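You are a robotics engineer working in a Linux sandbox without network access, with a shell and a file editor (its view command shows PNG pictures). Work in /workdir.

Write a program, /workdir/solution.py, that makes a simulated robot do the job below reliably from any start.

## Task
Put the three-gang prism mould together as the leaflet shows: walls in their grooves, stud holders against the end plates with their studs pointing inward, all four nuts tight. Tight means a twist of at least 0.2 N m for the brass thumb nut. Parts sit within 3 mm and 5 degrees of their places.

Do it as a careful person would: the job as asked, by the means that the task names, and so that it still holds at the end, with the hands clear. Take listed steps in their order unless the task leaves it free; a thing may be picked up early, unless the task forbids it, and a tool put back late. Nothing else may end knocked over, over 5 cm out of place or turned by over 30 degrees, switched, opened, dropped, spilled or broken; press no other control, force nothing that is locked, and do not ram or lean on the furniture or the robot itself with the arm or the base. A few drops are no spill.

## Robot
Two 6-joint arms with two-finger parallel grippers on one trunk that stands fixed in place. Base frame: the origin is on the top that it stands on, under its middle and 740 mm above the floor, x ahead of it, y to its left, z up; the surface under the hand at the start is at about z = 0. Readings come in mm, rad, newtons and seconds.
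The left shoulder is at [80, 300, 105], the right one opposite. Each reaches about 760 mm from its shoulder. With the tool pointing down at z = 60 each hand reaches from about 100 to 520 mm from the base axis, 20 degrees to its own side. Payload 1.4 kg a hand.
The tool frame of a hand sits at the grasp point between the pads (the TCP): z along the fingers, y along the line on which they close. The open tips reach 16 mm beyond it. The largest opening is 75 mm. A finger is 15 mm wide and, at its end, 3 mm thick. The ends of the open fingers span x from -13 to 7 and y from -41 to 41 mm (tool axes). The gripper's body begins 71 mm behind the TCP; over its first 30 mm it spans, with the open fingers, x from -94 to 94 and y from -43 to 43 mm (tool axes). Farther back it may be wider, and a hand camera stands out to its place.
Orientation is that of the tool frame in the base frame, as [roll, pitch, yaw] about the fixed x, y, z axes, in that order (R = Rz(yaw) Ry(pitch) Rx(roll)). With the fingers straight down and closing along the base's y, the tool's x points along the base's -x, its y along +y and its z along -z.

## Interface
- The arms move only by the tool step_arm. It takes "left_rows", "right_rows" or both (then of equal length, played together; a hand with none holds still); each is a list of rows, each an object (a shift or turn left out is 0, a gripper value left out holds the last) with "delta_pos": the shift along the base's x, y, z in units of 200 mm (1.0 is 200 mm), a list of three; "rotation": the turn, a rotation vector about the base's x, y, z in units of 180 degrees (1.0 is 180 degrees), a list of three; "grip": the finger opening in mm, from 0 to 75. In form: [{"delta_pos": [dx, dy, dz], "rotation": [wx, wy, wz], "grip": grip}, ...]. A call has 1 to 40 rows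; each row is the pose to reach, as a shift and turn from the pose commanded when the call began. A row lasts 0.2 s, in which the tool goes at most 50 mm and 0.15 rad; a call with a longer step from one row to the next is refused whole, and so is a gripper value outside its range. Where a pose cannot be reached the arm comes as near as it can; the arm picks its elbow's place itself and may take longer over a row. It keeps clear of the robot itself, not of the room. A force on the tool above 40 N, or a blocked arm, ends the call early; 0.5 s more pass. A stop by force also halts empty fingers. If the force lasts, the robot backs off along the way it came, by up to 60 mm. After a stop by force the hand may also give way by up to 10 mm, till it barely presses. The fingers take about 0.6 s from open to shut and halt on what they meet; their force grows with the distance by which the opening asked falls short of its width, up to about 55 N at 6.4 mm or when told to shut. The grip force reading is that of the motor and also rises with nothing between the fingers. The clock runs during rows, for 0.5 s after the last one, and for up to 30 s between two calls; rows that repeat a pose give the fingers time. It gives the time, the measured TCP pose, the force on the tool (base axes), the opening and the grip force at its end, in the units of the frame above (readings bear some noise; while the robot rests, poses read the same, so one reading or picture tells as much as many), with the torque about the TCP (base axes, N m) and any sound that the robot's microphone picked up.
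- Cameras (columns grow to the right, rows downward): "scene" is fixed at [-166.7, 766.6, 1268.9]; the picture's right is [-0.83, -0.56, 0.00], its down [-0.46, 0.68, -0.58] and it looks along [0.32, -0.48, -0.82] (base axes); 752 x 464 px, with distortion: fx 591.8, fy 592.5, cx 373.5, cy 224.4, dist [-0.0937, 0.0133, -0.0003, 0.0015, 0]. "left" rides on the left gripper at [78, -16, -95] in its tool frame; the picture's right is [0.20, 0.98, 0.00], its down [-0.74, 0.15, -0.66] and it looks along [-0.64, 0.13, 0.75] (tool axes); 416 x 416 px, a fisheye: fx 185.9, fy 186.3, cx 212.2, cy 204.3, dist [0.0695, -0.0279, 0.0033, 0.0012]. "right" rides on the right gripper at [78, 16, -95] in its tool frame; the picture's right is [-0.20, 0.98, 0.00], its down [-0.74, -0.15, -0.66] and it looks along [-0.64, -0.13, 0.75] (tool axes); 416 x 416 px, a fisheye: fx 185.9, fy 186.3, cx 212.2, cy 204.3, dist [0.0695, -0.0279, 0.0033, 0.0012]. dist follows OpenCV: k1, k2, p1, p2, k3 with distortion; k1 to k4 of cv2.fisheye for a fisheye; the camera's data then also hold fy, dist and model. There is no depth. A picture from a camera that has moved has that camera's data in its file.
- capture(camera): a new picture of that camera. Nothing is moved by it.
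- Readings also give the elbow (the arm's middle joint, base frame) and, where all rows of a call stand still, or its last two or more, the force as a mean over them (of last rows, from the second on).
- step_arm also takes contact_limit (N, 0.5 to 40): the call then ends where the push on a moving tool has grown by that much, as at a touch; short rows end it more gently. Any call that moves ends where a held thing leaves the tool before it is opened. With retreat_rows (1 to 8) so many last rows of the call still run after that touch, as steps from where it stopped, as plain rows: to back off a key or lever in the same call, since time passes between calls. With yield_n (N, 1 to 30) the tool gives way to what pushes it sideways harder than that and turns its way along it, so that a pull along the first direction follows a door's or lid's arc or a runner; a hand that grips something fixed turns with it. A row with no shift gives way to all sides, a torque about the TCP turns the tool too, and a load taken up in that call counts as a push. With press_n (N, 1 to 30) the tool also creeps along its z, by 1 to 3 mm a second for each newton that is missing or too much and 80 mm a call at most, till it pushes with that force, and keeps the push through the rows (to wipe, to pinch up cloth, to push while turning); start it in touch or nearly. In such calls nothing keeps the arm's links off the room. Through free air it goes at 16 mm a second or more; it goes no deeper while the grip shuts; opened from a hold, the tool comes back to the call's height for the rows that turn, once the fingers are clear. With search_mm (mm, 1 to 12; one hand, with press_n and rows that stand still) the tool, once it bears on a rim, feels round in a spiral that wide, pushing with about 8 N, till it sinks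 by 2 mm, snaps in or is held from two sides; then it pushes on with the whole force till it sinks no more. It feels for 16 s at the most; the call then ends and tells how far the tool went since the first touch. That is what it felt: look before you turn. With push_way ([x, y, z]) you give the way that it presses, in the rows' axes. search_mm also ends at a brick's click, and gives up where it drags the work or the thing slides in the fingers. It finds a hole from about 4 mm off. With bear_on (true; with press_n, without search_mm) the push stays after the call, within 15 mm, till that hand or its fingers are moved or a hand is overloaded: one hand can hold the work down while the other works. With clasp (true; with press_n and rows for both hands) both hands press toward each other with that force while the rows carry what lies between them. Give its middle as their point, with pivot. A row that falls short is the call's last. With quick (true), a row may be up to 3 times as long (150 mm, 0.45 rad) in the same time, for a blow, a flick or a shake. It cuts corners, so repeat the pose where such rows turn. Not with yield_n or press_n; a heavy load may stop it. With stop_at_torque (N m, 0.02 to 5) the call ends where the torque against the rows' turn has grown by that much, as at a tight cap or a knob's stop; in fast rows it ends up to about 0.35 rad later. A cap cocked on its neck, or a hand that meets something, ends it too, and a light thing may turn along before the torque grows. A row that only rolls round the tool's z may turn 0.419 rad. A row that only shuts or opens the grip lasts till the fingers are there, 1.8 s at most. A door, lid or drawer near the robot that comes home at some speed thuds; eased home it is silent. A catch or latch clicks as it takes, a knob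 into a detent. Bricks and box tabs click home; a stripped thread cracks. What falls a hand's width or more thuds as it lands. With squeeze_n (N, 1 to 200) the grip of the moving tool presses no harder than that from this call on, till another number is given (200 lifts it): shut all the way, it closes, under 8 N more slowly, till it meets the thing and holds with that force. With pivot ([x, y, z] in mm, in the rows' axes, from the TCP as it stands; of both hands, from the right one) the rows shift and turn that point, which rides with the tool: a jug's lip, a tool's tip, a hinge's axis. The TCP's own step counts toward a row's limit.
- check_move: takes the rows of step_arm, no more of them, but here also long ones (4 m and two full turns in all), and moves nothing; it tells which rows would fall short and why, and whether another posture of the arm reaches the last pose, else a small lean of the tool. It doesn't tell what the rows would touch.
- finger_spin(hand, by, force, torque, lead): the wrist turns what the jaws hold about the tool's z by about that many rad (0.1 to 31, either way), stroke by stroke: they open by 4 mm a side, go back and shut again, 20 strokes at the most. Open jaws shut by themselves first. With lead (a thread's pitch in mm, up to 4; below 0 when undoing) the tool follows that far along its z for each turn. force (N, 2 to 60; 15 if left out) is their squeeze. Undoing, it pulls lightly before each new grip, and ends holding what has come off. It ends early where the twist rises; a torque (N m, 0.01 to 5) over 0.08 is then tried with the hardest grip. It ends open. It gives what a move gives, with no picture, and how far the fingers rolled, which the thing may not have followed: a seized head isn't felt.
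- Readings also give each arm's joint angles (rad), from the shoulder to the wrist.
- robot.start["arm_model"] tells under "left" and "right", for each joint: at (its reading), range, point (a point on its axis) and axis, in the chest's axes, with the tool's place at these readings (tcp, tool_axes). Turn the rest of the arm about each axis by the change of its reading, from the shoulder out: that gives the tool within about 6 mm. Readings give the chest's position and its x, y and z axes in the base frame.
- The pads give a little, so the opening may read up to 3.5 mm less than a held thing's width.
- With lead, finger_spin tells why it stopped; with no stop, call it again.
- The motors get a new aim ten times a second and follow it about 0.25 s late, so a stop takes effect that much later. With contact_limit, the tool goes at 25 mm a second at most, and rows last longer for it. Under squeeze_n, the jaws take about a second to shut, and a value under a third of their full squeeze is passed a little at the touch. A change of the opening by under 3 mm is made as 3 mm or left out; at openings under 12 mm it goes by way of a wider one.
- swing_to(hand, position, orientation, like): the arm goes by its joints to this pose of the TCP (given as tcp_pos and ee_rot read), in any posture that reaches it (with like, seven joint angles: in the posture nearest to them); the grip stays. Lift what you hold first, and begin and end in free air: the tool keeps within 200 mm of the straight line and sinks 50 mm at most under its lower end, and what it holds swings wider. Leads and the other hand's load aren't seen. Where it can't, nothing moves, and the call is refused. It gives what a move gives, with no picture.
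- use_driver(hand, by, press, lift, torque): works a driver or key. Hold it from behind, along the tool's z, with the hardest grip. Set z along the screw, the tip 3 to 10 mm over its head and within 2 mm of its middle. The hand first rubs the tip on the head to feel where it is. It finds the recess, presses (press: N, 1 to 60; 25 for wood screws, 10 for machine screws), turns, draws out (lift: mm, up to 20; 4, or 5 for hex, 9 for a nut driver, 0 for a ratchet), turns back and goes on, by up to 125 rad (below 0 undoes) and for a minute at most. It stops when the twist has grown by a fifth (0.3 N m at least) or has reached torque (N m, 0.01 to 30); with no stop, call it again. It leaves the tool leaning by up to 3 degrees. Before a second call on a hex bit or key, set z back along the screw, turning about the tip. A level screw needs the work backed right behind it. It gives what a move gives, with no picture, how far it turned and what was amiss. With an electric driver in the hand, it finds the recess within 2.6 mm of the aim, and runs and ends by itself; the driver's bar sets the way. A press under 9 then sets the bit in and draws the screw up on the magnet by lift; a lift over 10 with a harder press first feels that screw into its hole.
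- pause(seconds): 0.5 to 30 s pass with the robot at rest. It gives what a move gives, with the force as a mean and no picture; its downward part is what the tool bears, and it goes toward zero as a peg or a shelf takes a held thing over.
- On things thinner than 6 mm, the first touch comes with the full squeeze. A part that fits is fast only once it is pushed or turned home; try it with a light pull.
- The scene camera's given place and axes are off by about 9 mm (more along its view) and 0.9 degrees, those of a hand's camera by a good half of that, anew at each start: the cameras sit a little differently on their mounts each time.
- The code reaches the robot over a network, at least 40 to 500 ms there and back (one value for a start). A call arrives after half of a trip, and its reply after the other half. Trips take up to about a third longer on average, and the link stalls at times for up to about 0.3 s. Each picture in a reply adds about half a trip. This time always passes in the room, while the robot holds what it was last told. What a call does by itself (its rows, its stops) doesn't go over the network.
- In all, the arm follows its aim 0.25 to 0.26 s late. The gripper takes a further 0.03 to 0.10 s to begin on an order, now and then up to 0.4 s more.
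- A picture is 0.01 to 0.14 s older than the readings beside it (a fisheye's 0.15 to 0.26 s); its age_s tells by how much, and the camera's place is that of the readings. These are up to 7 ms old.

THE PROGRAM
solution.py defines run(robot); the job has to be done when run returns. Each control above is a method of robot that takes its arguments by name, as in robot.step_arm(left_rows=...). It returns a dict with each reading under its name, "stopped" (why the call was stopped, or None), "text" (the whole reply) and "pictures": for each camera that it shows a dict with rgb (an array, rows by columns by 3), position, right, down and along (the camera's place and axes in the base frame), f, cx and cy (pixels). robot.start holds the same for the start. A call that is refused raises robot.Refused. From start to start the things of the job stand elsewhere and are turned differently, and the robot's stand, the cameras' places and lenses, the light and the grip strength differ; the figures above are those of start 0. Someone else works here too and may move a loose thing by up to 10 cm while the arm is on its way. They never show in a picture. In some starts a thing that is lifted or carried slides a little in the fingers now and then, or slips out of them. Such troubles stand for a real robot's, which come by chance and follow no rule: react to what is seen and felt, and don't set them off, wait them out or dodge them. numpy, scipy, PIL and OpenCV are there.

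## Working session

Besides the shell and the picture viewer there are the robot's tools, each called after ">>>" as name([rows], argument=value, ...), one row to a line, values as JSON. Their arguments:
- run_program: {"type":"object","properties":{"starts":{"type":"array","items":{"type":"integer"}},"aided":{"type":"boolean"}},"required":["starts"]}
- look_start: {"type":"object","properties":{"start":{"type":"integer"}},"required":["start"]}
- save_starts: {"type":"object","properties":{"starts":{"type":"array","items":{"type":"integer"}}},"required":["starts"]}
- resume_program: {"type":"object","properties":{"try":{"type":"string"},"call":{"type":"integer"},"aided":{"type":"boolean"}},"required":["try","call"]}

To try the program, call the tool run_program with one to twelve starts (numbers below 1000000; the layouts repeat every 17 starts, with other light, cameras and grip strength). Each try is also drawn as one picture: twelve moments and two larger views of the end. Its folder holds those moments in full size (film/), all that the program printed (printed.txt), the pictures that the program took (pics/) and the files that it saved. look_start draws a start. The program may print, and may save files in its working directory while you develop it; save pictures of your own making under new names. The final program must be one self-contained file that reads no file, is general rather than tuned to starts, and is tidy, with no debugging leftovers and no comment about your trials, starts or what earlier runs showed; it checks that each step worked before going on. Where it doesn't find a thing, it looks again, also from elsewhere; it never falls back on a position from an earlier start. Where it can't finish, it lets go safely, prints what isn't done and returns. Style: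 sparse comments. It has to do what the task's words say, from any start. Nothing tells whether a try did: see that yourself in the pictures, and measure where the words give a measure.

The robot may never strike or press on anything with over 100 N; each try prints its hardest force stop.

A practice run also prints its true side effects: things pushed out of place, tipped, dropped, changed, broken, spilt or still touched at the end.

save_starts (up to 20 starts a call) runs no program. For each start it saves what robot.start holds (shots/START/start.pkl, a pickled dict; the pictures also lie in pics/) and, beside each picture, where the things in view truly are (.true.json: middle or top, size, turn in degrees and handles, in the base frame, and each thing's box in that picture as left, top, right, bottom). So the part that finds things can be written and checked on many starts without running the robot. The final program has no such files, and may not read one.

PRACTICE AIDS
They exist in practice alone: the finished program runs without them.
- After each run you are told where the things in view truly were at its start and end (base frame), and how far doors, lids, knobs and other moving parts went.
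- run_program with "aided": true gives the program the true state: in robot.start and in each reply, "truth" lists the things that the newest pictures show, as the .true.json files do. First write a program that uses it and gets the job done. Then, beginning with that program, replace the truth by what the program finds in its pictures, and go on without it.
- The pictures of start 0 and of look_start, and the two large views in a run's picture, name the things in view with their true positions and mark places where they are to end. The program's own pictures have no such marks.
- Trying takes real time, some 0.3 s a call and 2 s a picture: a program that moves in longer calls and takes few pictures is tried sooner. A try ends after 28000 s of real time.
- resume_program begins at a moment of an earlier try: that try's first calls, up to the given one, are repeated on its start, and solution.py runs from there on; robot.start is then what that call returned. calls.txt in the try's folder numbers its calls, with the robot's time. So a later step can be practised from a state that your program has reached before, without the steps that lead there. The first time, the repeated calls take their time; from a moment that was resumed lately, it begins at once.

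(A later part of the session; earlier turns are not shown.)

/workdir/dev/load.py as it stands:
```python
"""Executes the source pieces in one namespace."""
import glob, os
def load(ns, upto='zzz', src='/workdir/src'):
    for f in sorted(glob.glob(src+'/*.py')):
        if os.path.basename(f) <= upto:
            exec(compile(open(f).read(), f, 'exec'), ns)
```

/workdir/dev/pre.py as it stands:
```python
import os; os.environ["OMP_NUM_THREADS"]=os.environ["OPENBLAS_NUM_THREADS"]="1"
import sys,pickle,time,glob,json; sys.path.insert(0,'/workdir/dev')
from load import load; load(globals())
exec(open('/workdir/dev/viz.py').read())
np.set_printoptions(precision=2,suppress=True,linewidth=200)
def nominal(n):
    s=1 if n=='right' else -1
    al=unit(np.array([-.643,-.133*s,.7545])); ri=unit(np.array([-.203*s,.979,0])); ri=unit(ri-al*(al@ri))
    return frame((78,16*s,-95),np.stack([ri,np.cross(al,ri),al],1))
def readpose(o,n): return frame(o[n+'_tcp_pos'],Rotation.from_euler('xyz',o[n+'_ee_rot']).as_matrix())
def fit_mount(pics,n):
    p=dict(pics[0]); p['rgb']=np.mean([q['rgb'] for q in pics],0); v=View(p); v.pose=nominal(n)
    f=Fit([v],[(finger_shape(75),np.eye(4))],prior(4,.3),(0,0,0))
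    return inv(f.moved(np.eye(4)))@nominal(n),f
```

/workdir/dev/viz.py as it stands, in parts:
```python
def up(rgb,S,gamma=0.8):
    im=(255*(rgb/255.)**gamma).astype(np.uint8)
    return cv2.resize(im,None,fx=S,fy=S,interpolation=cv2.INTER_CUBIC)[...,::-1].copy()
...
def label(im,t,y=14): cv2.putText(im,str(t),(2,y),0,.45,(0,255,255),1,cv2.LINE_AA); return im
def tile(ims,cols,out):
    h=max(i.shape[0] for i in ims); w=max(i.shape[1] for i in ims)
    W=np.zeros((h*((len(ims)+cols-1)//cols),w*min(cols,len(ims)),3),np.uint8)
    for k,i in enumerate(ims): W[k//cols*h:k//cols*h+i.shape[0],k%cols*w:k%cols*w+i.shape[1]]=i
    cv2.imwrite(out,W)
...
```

>>> run_program(starts=[5], aided=true)

```text
start 5: the program ran to its end; ended at 99 s after 84 calls; force stops 0; side effects: none; picture: runs/005_start5/film.png
truly, at the start (base frame, mm): studded base plate middle [366.0, -35.0, 34.0], turned -89.0 degrees; grooved end plate middle [298.0, 498.0, 20.0], turned 120.0 degrees; grooved end plate middle [415.0, 410.0, 20.0], turned 88.0 degrees; mould wall middle [187.0, 226.0, 20.0], turned -102.0 degrees; mould wall middle [297.0, 248.0, 20.0], turned -101.0 degrees; mould wall middle [370.0, 248.0, 20.0], turned -95.0 degrees; mould wall middle [466.0, 208.0, 20.0], turned -103.0 degrees; brass stud holder middle [311.0, -225.0, 28.0], turned -94.0 degrees; brass stud holder middle [307.0, -285.0, 28.0], turned -94.0 degrees; brass stud holder middle [303.0, -344.0, 28.0], turned -94.0 degrees; brass stud holder middle [384.0, -215.0, 28.0], turned 86.0 degrees; brass stud holder middle [380.0, -275.0, 28.0], turned 86.0 degrees; brass stud holder middle [410.0, -345.0, 20.0], turned 162.0 degrees; blue clamp bar middle [253.0, -431.0, 5.0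], turned 96.0 degrees; blue clamp bar middle [275.0, -538.0, 5.0], turned -125.0 degrees; brass thumb nut middle [266.0, 122.0, 8.0], turned 89.0 degrees
truly, at the end (base frame, mm): studded base plate middle [366.0, -35.0, 34.0], turned -89.0 degrees; grooved end plate middle [298.0, 498.0, 20.0], turned 120.0 degrees; grooved end plate middle [415.0, 410.0, 20.0], turned 88.0 degrees; mould wall middle [187.0, 226.0, 20.0], turned -102.0 degrees; mould wall middle [297.0, 248.0, 20.0], turned -101.0 degrees; mould wall middle [370.0, 248.0, 20.0], turned -95.0 degrees; mould wall middle [466.0, 208.0, 20.0], turned -103.0 degrees; brass stud holder middle [311.0, -225.0, 28.0], turned -94.0 degrees; brass stud holder middle [307.0, -285.0, 28.0], turned -94.0 degrees; brass stud holder middle [303.0, -344.0, 28.0], turned -94.0 degrees; brass stud holder middle [384.0, -215.0, 28.0], turned 86.0 degrees; brass stud holder middle [380.0, -275.0, 28.0], turned 86.0 degrees; brass stud holder middle [471.0, -366.0, 12.0], turned -132.0 degrees; blue clamp bar middle [253.0, -431.0, 5.0], turned 96.0 degrees; blue clamp bar middle [275.0, -538.0, 5.0], turned -125.0 degrees; brass thumb nut middle [266.0, 122.0, 8.0], turned 89.0 degrees
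```

```bash
cd /workdir; cat > tmp/v.py <<'EOF'
exec(open('dev/pre.py').read())
D=pickle.load(open(sorted(glob.glob('runs/*_start5/log.pkl'))[-1],'rb'))
c=[l for l in D['log'] if l['kind']=='cap']
print([(i,l['tag']) for i,l in enumerate(c)])
ims=[label(up(l['pic']['rgb'],1.2)[::-1,::-1].copy(),f"{i} {l['tag']}") for i,l in enumerate(c) if l['cam']!='scene']
tile(ims,4,'tmp/a.png')
EOF
python3 tmp/v.py
```

```text
[(0, 'end'), (1, 'end'), (2, 'end'), (3, 'end'), (4, 'wall'), (5, 'other'), (6, ''), (7, 'other'), (8, ''), (9, 'other'), (10, 'stud'), (11, 'stud'), (12, 'stud'), (13, 'corner'), (14, 'leaflet'), (15, 'leaflet'), (16, 'holder'), (17, 'holder'), (18, 'bar')]
```

View /workdir/tmp/a.png

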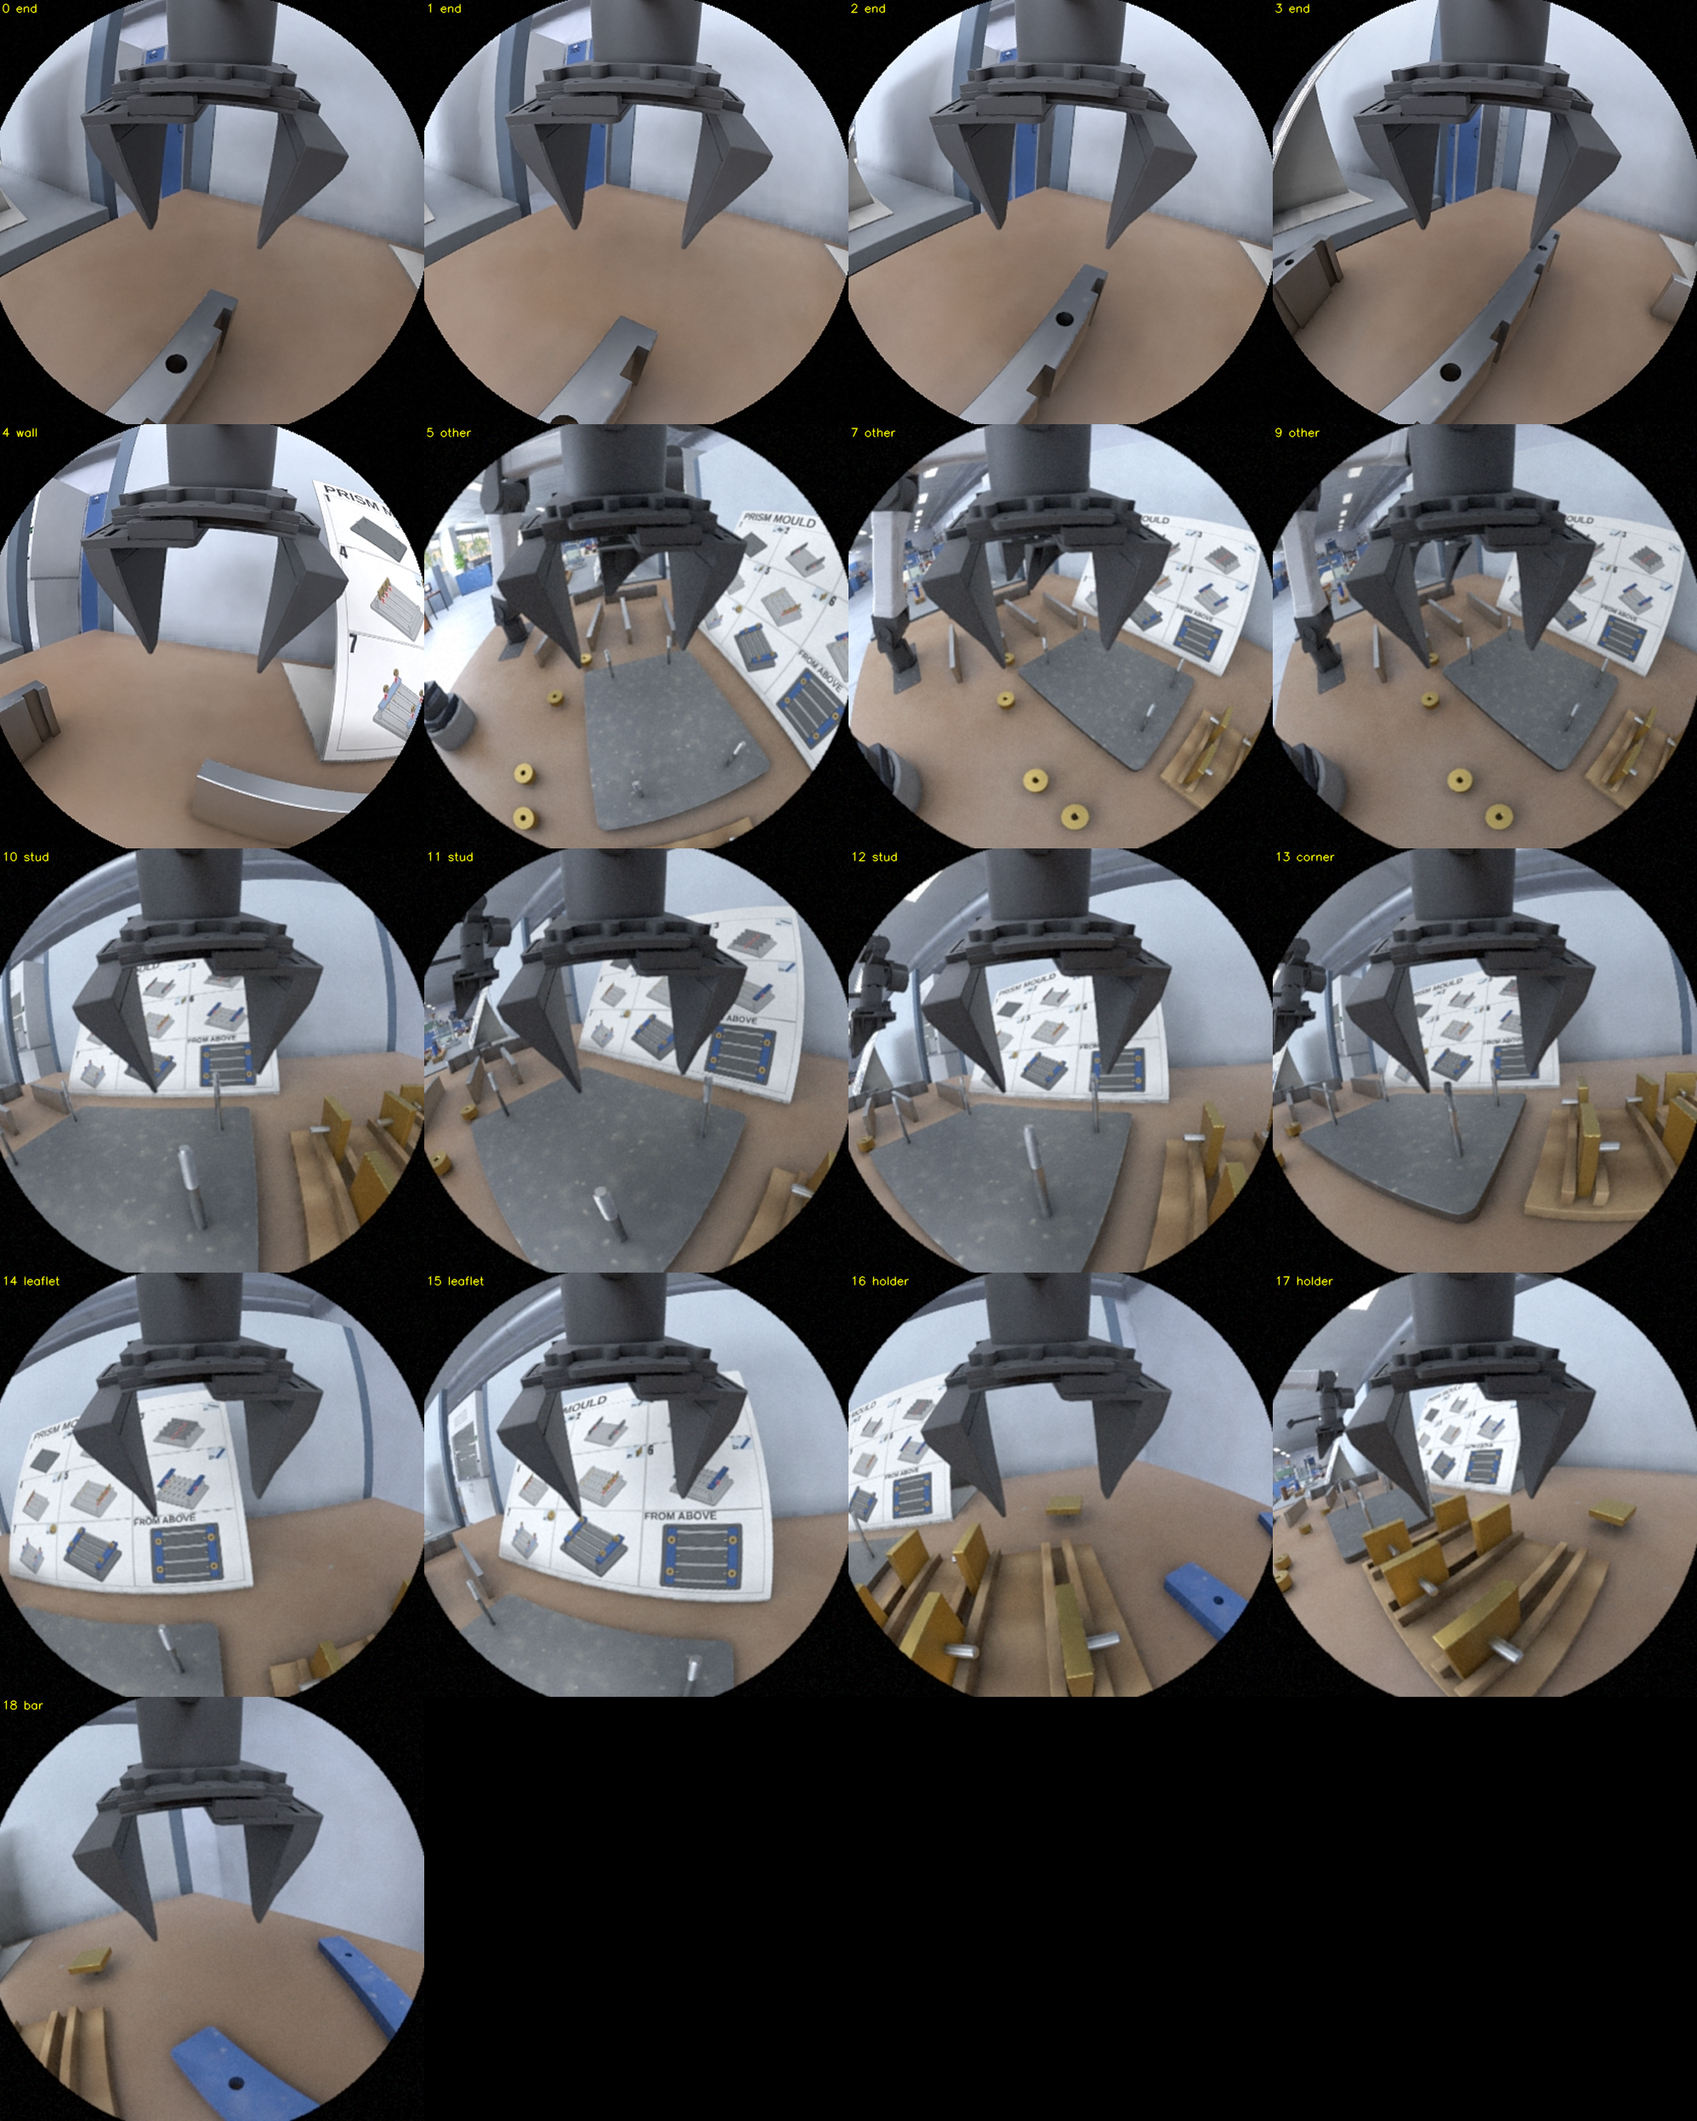

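```bash
cd /workdir; cat > tmp/v.py <<'EOF'
exec(open('dev/pre.py').read())
D=pickle.load(open('runs/005_start5/log.pkl','rb'))
last=None
for l in D['log']:
    tr=l['truth'] if l['kind']=='cap' else l['o'].get('truth')
    h=[(t['centre'],t['yaw'],t['tilt']) for t in tr or [] if 'holder' in t['name'] and t['centre'][2]!=28]
    if h!=last: print(l['kind'],l['o']['t'],l.get('tag'),l['o']['right_tcp_pos'],h)
    last=h
c=[l for l in D['log'] if l['kind']=='cap']
def crop(i,x,y,w,S): return up(c[i]['pic']['rgb'][::-1,::-1][y:y+w,x:x+w],S)
tile([crop(0,130,275,120,5),crop(2,150,250,120,5),crop(10,125,275,120,5),crop(12,120,255,120,5),crop(13,130,215,150,4),crop(16,150,200,200,3)],3,'tmp/a.png')
EOF
python3 tmp/v.py
```

```text
go 1.4 None [398.4, -295.2, 119.0] [([410.0, -345.0, 20.0], 162.0, 0)]
go 82.9 None [388.4, -352.1, 75.6] [([471.0, -366.0, 12.0], -17.0, 91)]
go 83.9 None [388.3, -352.1, 75.6] [([471.0, -366.0, 12.0], -132.0, 90)]
cap 83.9 holder [388.3, -352.1, 75.6] [([471.0, -366.0, 12.0], -133.0, 90)]
go 85.6 None [384.8, -351.8, 117.9] [([471.0, -366.0, 12.0], -132.0, 90)]
```

View /workdir/tmp/a.png

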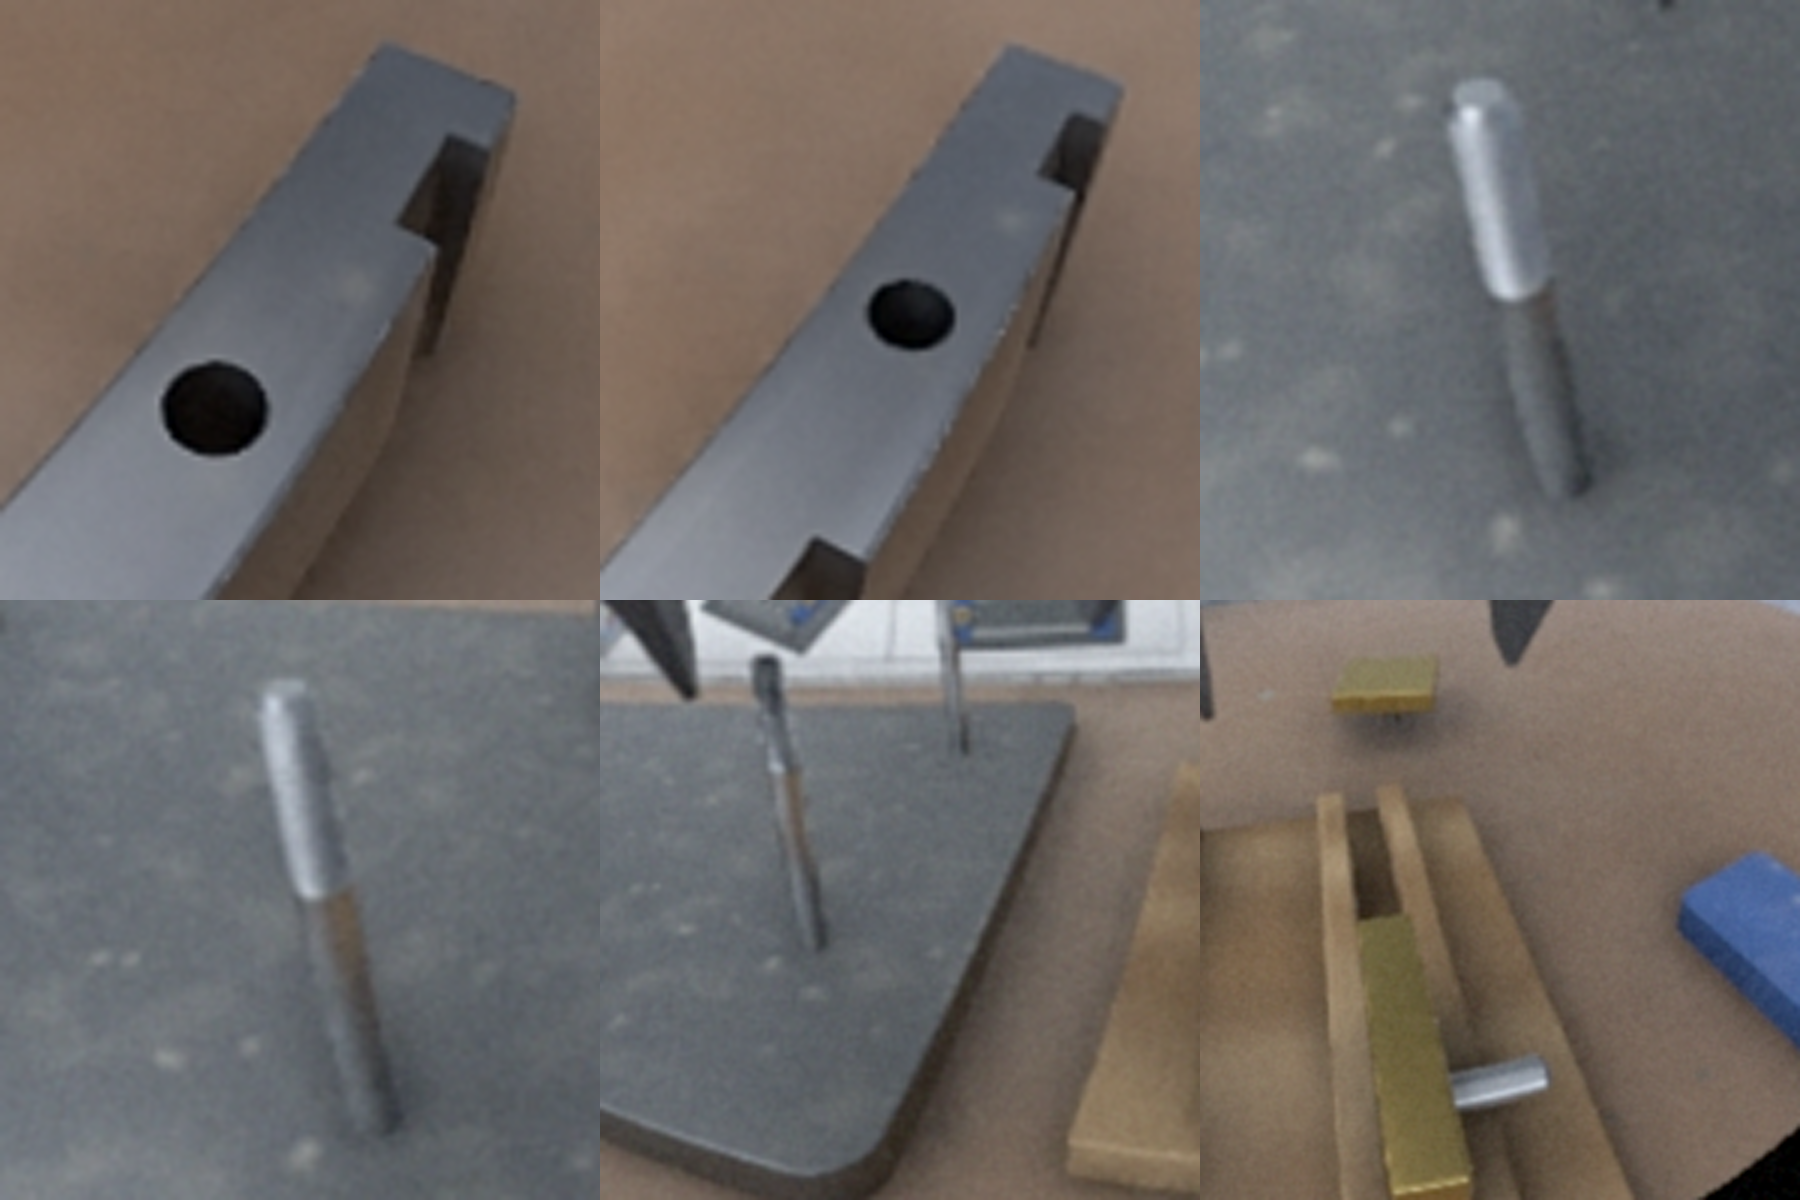

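```bash
cd /workdir; ls -la . src dev runs shots tmp | head -120; wc -l src/* dev/*
```

```text
.:
total 40
drwxr-xr-x  9 agent agent 4096 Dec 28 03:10 .
drwxr-xr-x 22 root  root  4096 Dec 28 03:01 ..
drwxr-xr-x  3 agent agent 4096 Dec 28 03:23 dev
drwxr-xr-x  2 agent agent 4096 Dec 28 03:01 pics
drwxr-xr-x  9 agent agent 4096 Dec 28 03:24 runs
drwxr-xr-x 19 agent agent 4096 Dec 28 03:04 shots
-rw-r--r--  1 agent agent 2185 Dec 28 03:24 solution.py
drwxr-xr-x  2 agent agent 4096 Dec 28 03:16 src
drwxr-xr-x  3 agent agent 4096 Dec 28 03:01 start0
drwxr-xr-x  2 agent agent 4096 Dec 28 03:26 tmp

dev:
total 36
drwxr-xr-x 3 agent agent 4096 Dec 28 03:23 .
drwxr-xr-x 9 agent agent 4096 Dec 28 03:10 ..
drwxr-xr-x 2 agent agent 4096 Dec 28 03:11 __pycache__
-rw-r--r-- 1 agent agent 2232 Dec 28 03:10 exp.py
-rw-r--r-- 1 agent agent 1467 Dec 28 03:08 geo0.py
-rw-r--r-- 1 agent agent  255 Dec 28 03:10 load.py
-rw-r--r-- 1 agent agent  845 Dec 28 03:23 pre.py
-rw-r--r-- 1 agent agent  802 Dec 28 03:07 sheet.py
-rw-r--r-- 1 agent agent 1578 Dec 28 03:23 viz.py

runs:
total 36
drwxr-xr-x 9 agent agent 4096 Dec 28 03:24 .
drwxr-xr-x 9 agent agent 4096 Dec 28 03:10 ..
drwxr-xr-x 3 agent agent 4096 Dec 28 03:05 002_start12
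drwxr-xr-x 4 agent agent 4096 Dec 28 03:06 003_start0
drwxr-xr-x 4 agent agent 4096 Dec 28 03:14 004_start0
drwxr-xr-x 4 agent agent 4096 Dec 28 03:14 004_start2
drwxr-xr-x 4 agent agent 4096 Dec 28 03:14 004_start5
drwxr-xr-x 4 agent agent 4096 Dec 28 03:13 004_start8
drwxr-xr-x 4 agent agent 4096 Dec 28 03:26 005_start5

shots:
total 76
drwxr-xr-x 19 agent agent 4096 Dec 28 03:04 .
drwxr-xr-x  9 agent agent 4096 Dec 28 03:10 ..
drwxr-xr-x  3 agent agent 4096 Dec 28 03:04 0
drwxr-xr-x  3 agent agent 4096 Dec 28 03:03 1
drwxr-xr-x  3 agent agent 4096 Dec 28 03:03 10
drwxr-xr-x  3 agent agent 4096 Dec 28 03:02 11
drwxr-xr-x  3 agent agent 4096 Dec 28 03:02 12
drwxr-xr-x  3 agent agent 4096 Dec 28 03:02 13
drwxr-xr-x  3 agent agent 4096 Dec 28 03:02 14
drwxr-xr-x  3 agent agent 4096 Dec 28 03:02 15
drwxr-xr-x  3 agent agent 4096 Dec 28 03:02 16
drwxr-xr-x  3 agent agent 4096 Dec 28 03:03 2
drwxr-xr-x  3 agent agent 4096 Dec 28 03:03 3
drwxr-xr-x  3 agent agent 4096 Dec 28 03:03 4
drwxr-xr-x  3 agent agent 4096 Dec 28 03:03 5
drwxr-xr-x  3 agent agent 4096 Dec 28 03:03 6
drwxr-xr-x  3 agent agent 4096 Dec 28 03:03 7
drwxr-xr-x  3 agent agent 4096 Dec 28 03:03 8
drwxr-xr-x  3 agent agent 4096 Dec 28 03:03 9

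src:
total 36
drwxr-xr-x 2 agent agent  4096 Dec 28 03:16 .
drwxr-xr-x 9 agent agent  4096 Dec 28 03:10 ..
-rw-r--r-- 1 agent agent  5113 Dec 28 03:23 a_geometry.py
-rw-r--r-- 1 agent agent  6876 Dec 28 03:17 b_shapes.py
-rw-r--r-- 1 agent agent 11532 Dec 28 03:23 c_view.py

tmp:
total 17080
drwxr-xr-x 2 agent agent    4096 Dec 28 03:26 .
drwxr-xr-x 9 agent agent    4096 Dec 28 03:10 ..
-rw-r--r-- 1 agent agent 1629016 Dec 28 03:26 a.png
-rw-r--r-- 1 agent agent 2948245 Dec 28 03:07 b.png
-rw-r--r-- 1 agent agent 3081014 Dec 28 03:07 c.png
-rw-r--r-- 1 agent agent 2093261 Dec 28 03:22 cal.pkl
-rw-r--r-- 1 agent agent    1445 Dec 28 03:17 cal.py
-rw-r--r-- 1 agent agent     634 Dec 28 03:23 cal2.py
-rw-r--r-- 1 agent agent    1187 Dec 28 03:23 cal3.py
-rw-r--r-- 1 agent agent    1072 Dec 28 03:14 f.py
-rw-r--r-- 1 agent agent    2011 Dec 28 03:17 fing.pkl
-rw-r--r-- 1 agent agent    1317 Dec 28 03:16 fing.py
-rw-r--r-- 1 agent agent    4030 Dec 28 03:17 fing2.py
-rw-r--r-- 1 agent agent    1150 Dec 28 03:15 g.py
-rw-r--r-- 1 agent agent     954 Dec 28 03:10 k.py
-rw-r--r-- 1 agent agent     847 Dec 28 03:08 ov.py
-rw-r--r-- 1 agent agent 2800668 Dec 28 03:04 scenes0.png
-rw-r--r-- 1 agent agent 2991063 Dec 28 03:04 scenes1.png
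-rw-r--r-- 1 agent agent 1875978 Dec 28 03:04 scenes2.png
-rw-r--r-- 1 agent agent     657 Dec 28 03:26 v.py
    151 src/a_geometry.py
    161 src/b_shapes.py
    226 src/c_view.py
      0 dev/__pycache__
     44 dev/exp.py
     26 dev/geo0.py
      6 dev/load.py
     14 dev/pre.py
     18 dev/sheet.py
     30 dev/viz.py
    676 totalwc: dev/__pycache__: Is a directory
```

```bash
cd /workdir; cat src/a_geometry.py src/b_shapes.py
```

```text
import cv2
import numpy as np
from scipy.spatial import cKDTree
from scipy.spatial.transform import Rotation

X, Y, Z = np.eye(3)
DEG = np.pi / 180


# ---------------------------------------------------------------- geometry

def unit(v):
    return v / (np.linalg.norm(v, axis=-1, keepdims=True) + 1e-12)


def rot(vec):
    return Rotation.from_rotvec(vec).as_matrix()


def rotvec(R):
    return Rotation.from_matrix(R).as_rotvec()


def frame(pos=(0, 0, 0), turn=(0, 0, 0)):
    """A 4x4 pose from a position and a rotation vector or matrix."""
    T = np.eye(4)
    T[:3, :3] = turn if np.ndim(turn) == 2 else rot(np.array(turn, float))
    T[:3, 3] = pos
    return T


def flat_pose(x, y, z, yaw):
    return frame((x, y, z), Z * yaw)


def inv(T):
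    return frame(-T[:3, :3].T @ T[:3, 3], T[:3, :3].T)


def apply(T, points):
    return np.asarray(points, float) @ T[:3, :3].T + T[:3, 3]


def shifted(T, d):
    return frame(T[:3, 3] + d, T[:3, :3])


def nudged(T, d):
    """T shifted by d[:3] and turned about its own origin by d[3:], in the outer axes."""
    return frame(T[:3, 3] + d[:3], rot(d[3:]) @ T[:3, :3])


def gap(A, B):
    """The nudge that takes A to B."""
    return np.r_[B[:3, 3] - A[:3, 3], rotvec(B[:3, :3] @ A[:3, :3].T)]


def blend(A, B, t):
    return nudged(A, gap(A, B) * t)


def yaw_of(T):
    return np.arctan2(T[1, 0], T[0, 0])


def wrap(a, period=2 * np.pi):
    return (a + period / 2) % period - period / 2


def turn_angle(a, b, axis):
    """The angle about the axis that takes a towards b."""
    a = a - (a @ axis)[..., None] * axis
    b = b - (b @ axis)[..., None] * axis
    return np.arctan2(np.cross(a, b) @ axis, np.sum(a * b, -1))


def axis_turns(axis, angles):
    K = np.cross(np.eye(3), axis)
    a = np.asarray(angles)[..., None, None]
    return np.eye(3) + np.sin(a) * K + (1 - np.cos(a)) * (K @ K)


class Chain:
    """Kinematics of one arm: a turntable, three parallel pitch joints, a yaw and a roll joint."""

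    def __init__(self, model, chest):
        self.used = [i for i, a in enumerate(model["axis"]) if np.any(a)]
        pick = lambda key: np.array(model[key], float)[self.used]
        self.at, self.range = pick("at"), pick("range")
        self.axis = unit(pick("axis")) @ chest[:3, :3].T
        self.point = apply(chest, pick("point"))
        u, _, vt = np.linalg.svd(np.array(model["tool_axes"]).T)
        self.tool = chest @ frame(model["tcp"], u @ vt)
        a, p = self.axis, self.point
        self.wrist = p[5] + a[5] * ((p[4] - p[5]) @ a[5])

    def links(self, q):
        """The motion of each link from the model's posture; q may be a batch."""
        q = np.asarray(q, float)
        T = np.broadcast_to(np.eye(4), q.shape[:-1] + (4, 4))
        out = []
        for j in range(6):
            S = np.zeros_like(T)
            S[..., :3, :3] = axis_turns(self.axis[j], q[..., j] - self.at[j])
            S[..., :3, 3] = self.point[j] - S[..., :3, :3] @ self.point[j]
            S[..., 3, 3] = 1
            T = T @ S
            out.append(T)
        return out

    def forward(self, q):
        return self.links(q)[-1] @ self.tool

    def joints(self, q):
        """Points on the joints' axes, and the axes."""
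        links = self.links(q)
        points = [L[..., :3, :3] @ p + L[..., :3, 3] for L, p in zip(links, self.point)]
        axes = [L[..., :3, :3] @ a for L, a in zip(links, self.axis)]
        return np.stack(points, -2), np.stack(axes, -2)

    def jacobian(self, q):
        points, axes = self.joints(q)
        return np.vstack([np.cross(axes, self.forward(q)[:3, 3] - points).T, axes.T])

    def inverse(self, T):
        """Joint angles for a batch of poses, and the room left to full stretch (mm) and to the stops (rad)."""
        a, p = self.axis, self.point
        M = T @ inv(self.tool)
        R = M[..., :3, :3]
        wrist = R @ self.wrist + M[..., :3, 3]
        d1 = turn_angle(self.wrist - p[0], wrist - p[0], a[0])
        back = axis_turns(a[0], -d1)
        R = back @ R
        wrist = (back @ (wrist - p[0])[..., None])[..., 0] + p[0]
        roll = R @ a[5]
        side = np.sign(np.cross(a[4], a[5]) @ a[1])
        d5 = side * (np.arcsin(np.clip(roll @ a[1], -1, 1)) - np.arcsin(a[5] @ a[1]))
        R5 = axis_turns(a[4], d5)
        pitch = turn_angle(R5 @ a[5], roll, a[1])
        Rp = axis_turns(a[1], pitch)
        d6 = turn_angle(a[4], np.swapaxes(Rp @ R5, -1, -2) @ R @ a[4], a[5])
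        reach = wrist - Rp @ (self.wrist - p[3]) - p[1]
        upper, fore = p[2] - p[1], p[3] - p[2]
        l1, l2, r = np.linalg.norm(upper), np.linalg.norm(fore), np.linalg.norm(reach, axis=-1)
        bend0 = turn_angle(upper, fore, a[1])
        d3 = np.sign(bend0) * np.arccos(np.clip((r * r - l1 * l1 - l2 * l2) / (2 * l1 * l2), -1, 1)) - bend0
        d2 = turn_angle(upper + axis_turns(a[1], d3) @ fore, reach, a[1])
        q = self.at + np.stack([d1, d2, d3, pitch - d2 - d3, d5, d6], -1)
        middle = self.range.mean(1)
        q = middle + wrap(q - middle)
        return q, l1 + l2 - r, np.minimum(q - self.range[:, 0], self.range[:, 1] - q).min(-1)


# ---------------------------------------------------------------- shapes of the parts (mm)

PLATE, HEIGHT, BAR = 10.0, 40.0, 10.0
STUD_X, STUD_Y, STUD_TOP = 95.0, 50.0, 68.0
GROOVES = (-75.0, -25.0, 25.0, 75.0)
BAYS = (-50.0, 0.0, 50.0)


class Shape:
    """Edge samples for fitting to pictures, and boxes that stand for the solid."""

    def __init__(self, spacing=3.0):
        self.spacing = spacing
        self.samples = np.zeros((0, 4, 3))
        self.tags = np.zeros(0, "U8")
        self.rods = []
        self.boxes = np.zeros((0, 2, 3))

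    def add(self, tag, *columns):
        rows = np.stack(np.broadcast_arrays(*columns), 1).astype(float)
        self.samples = np.concatenate([self.samples, rows])
        self.tags = np.concatenate([self.tags, [tag] * len(rows)])

    def edge(self, a, b, face, other, tag):
        a, b = np.array(a, float), np.array(b, float)
        length = np.linalg.norm(b - a)
        n = max(1, int(round((length - 2) / self.spacing)))
        t = 0.5 + (np.arange(n) - (n - 1) / 2) * max(length - 2, 0) / n / length
        self.add(tag, a + t[:, None] * (b - a), unit(b - a), face, other)

    def ring(self, centre, radius, face, tag, outward=True):
        n = max(10, int(2 * np.pi * radius / self.spacing))
        u = unit(np.cross(face, (0.3, 0.5, 0.7)))
        radial = axis_turns(face, np.arange(n) * 2 * np.pi / n) @ u
        self.add(tag, centre + radius * radial, np.cross(face, radial), face, radial if outward else face)

    def prism(self, outline, low, high):
        """An upright prism over a counter-clockwise outline."""
        corners = np.c_[np.array(outline, float), np.zeros(len(outline))]
        along = unit(np.roll(corners, -1, 0) - corners)
        sides = np.cross(along, Z)
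        for i, a in enumerate(corners):
            b = corners[(i + 1) % len(corners)]
            self.edge(a + high * Z, b + high * Z, Z, sides[i], "top")
            self.edge(a + low * Z, b + low * Z, -Z, sides[i], "foot")
            if np.cross(along[i - 1], along[i])[2] > 0.9:
                self.edge(a + low * Z, a + high * Z, sides[i - 1], sides[i], "upright")

    def box(self, low, high):
        self.boxes = np.concatenate([self.boxes, [[low, high]]])

    def block(self, x, y, low, high):
        self.prism([(-x, -y), (x, -y), (x, y), (-x, y)], low, high)
        self.box((-x, -y, low), (x, y, high))

    def rod(self, a, b, radius, tag="rod"):
        self.rods.append((np.array(a, float), np.array(b, float), radius, tag))

    def edges_from(self, eye):
        """Points, tangents and tags of the edges that face an eye given in the shape's frame."""
        P, tangent, face, other = np.moveaxis(self.samples, 1, 0)
        sight = unit(eye - P)
        shown = np.maximum(np.sum(face * sight, 1), np.sum(other * sight, 1)) > 0.02
        parts = [(P[shown], tangent[shown], self.tags[shown])]
        for a, b, radius, tag in self.rods:
            axis = unit(b - a)
            out = (eye - a) - axis * ((eye - a) @ axis)
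            c = radius / max(np.linalg.norm(out), radius * 1.001)
            n = max(2, int(np.linalg.norm(b - a) / self.spacing))
            line = a + ((np.arange(n) + 0.5) / n)[:, None] * (b - a)
            for s in (-1, 1):
                rim = radius * (c * unit(out) + s * np.sqrt(1 - c * c) * np.cross(axis, unit(out)))
                parts.append((line + rim, np.tile(axis, (n, 1)), np.array([tag] * n)))
        return [np.concatenate(column) for column in zip(*parts)]


def rounded(x, y, radius):
    return [((x - radius) * sx + radius * np.cos(a), (y - radius) * sy + radius * np.sin(a))
            for k, (sx, sy) in enumerate([(1, 1), (-1, 1), (-1, -1), (1, -1)])
            for a in (k + np.linspace(0, 1, 4)) * np.pi / 2]


def make_shapes():
    """Every long part lies along its x; a part's origin is the middle of its foot."""
    base = Shape(4.0)
    base.prism(rounded(125, 100, 8), 0, PLATE)
    base.box((-123, -98, 0), (123, 98, PLATE))
    for x in (-STUD_X, STUD_X):
        for y in (-STUD_Y, STUD_Y):
            base.rod((x, y, PLATE + 1), (x, y, STUD_TOP - 2), 3.0)
            base.box((x - 2, y - 2, PLATE), (x + 2, y + 2, STUD_TOP))

    end = Shape()
    notches = [c for g in GROOVES[::-1] for c in ((g + 5.5, 7), (g + 5.5, 3), (g - 5.5, 3), (g - 5.5, 7))]
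    end.prism([(-88, -7), (88, -7), (88, 7)] + notches + [(-88, 7)], 0, HEIGHT)
    end.box((-88, -7, 0), (88, 3, HEIGHT))
    limits = [-88] + [g + s for g in GROOVES for s in (-5.5, 5.5)] + [88]
    for a, b in zip(limits[::2], limits[1::2]):
        end.box((a, 2, 0), (b, 7, HEIGHT))

    bar = Shape()
    bar.block(88, 15, 0, BAR)
    for x in (-STUD_Y, STUD_Y):
        end.ring(np.array((x, 0, HEIGHT)), 3.5, Z, "hole", outward=False)
        bar.ring(np.array((x, 0, BAR)), 3.5, Z, "hole", outward=False)

    wall = Shape()
    wall.block(91.5, 5, 0, HEIGHT)

    holder = Shape(2.0)
    holder.block(19.5, 4, 0, 39)
    holder.rod((0, 5, 19.5), (0, 18, 19.5), 3.0)
    holder.box((-2, 4, 17.5), (2, 19, 21.5))

    nut = Shape(2.0)
    nut.ring(16 * Z, 13, Z, "top")
    nut.ring(0 * Z, 13, -Z, "foot")
    nut.ring(16 * Z, 3.2, Z, "hole", outward=False)
    nut.rod(Z, 15 * Z, 13, "upright")
    nut.box((-11.5, -5.5, 0), (11.5, 5.5, 16))
    nut.box((-5.5, -11.5, 0), (5.5, 11.5, 16))
    nut.box((-9, -9, 0), (9, 9, 16))
    return dict(base=base, end=end, wall=wall, holder=holder, bar=bar, nut=nut)


SHAPES = make_shapes()


def blocked(points, eye, boxes):
    """Which points the boxes hide from the eye."""
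    d = (eye - points)[:, None]
    d = np.where(np.abs(d) < 1e-9, 1e-9, d)
    a = (boxes[:, 0] + 0.25 - points[:, None]) / d
    b = (boxes[:, 1] - 0.25 - points[:, None]) / d
    enter, leave = np.minimum(a, b).max(-1), np.maximum(a, b).min(-1)
    return ((enter < leave) & (leave > 0) & (enter < 1)).any(1)


# The hand, in the tool's frame. A finger's points are (x, thickness from its pad, z).
FINGER_OUTLINE = [(-46.6, 1.7, -30.6), (-16.8, 0, 4), (-5.1, 0, 16.4), (4.8, 0, 16.4),
                  (6.2, 2.1, 16.4), (6.2, 7.1, -11.3), (6.6, 23.1, -50.8)]
FINGER_HULLS = [[(x, t, z) for x, z, thick in levels for t in (0, thick)] for levels in (
    [(6.5, 16.5, 2.3), (-5.2, 16.5, 2.3), (-17, 4, 4), (6.5, -11.3, 7.3), (-30, -11.3, 6)],
    [(6.5, -11.3, 7.3), (-30, -11.3, 6), (7, -51, 25), (7, -72, 25), (-68, -58, 20), (-68, -72, 20)])]
RAIL = [(x, y, z) for x in (-94, 4) for y in (-45, 45) for z in (-58, -95)]


def finger_points(points, side, opening):
    points = np.array(points, float)
    return np.c_[points[:, 0], side * (points[:, 1] + opening / 2), points[:, 2]]


def finger_shape(opening):
    shape = Shape(2.0)
    for side in (-1, 1):
        corners = finger_points(FINGER_OUTLINE, side, opening)
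        for a, b in zip(corners, corners[1:]):
            shape.edge(a, b, X, X, "finger")
    return shape
```

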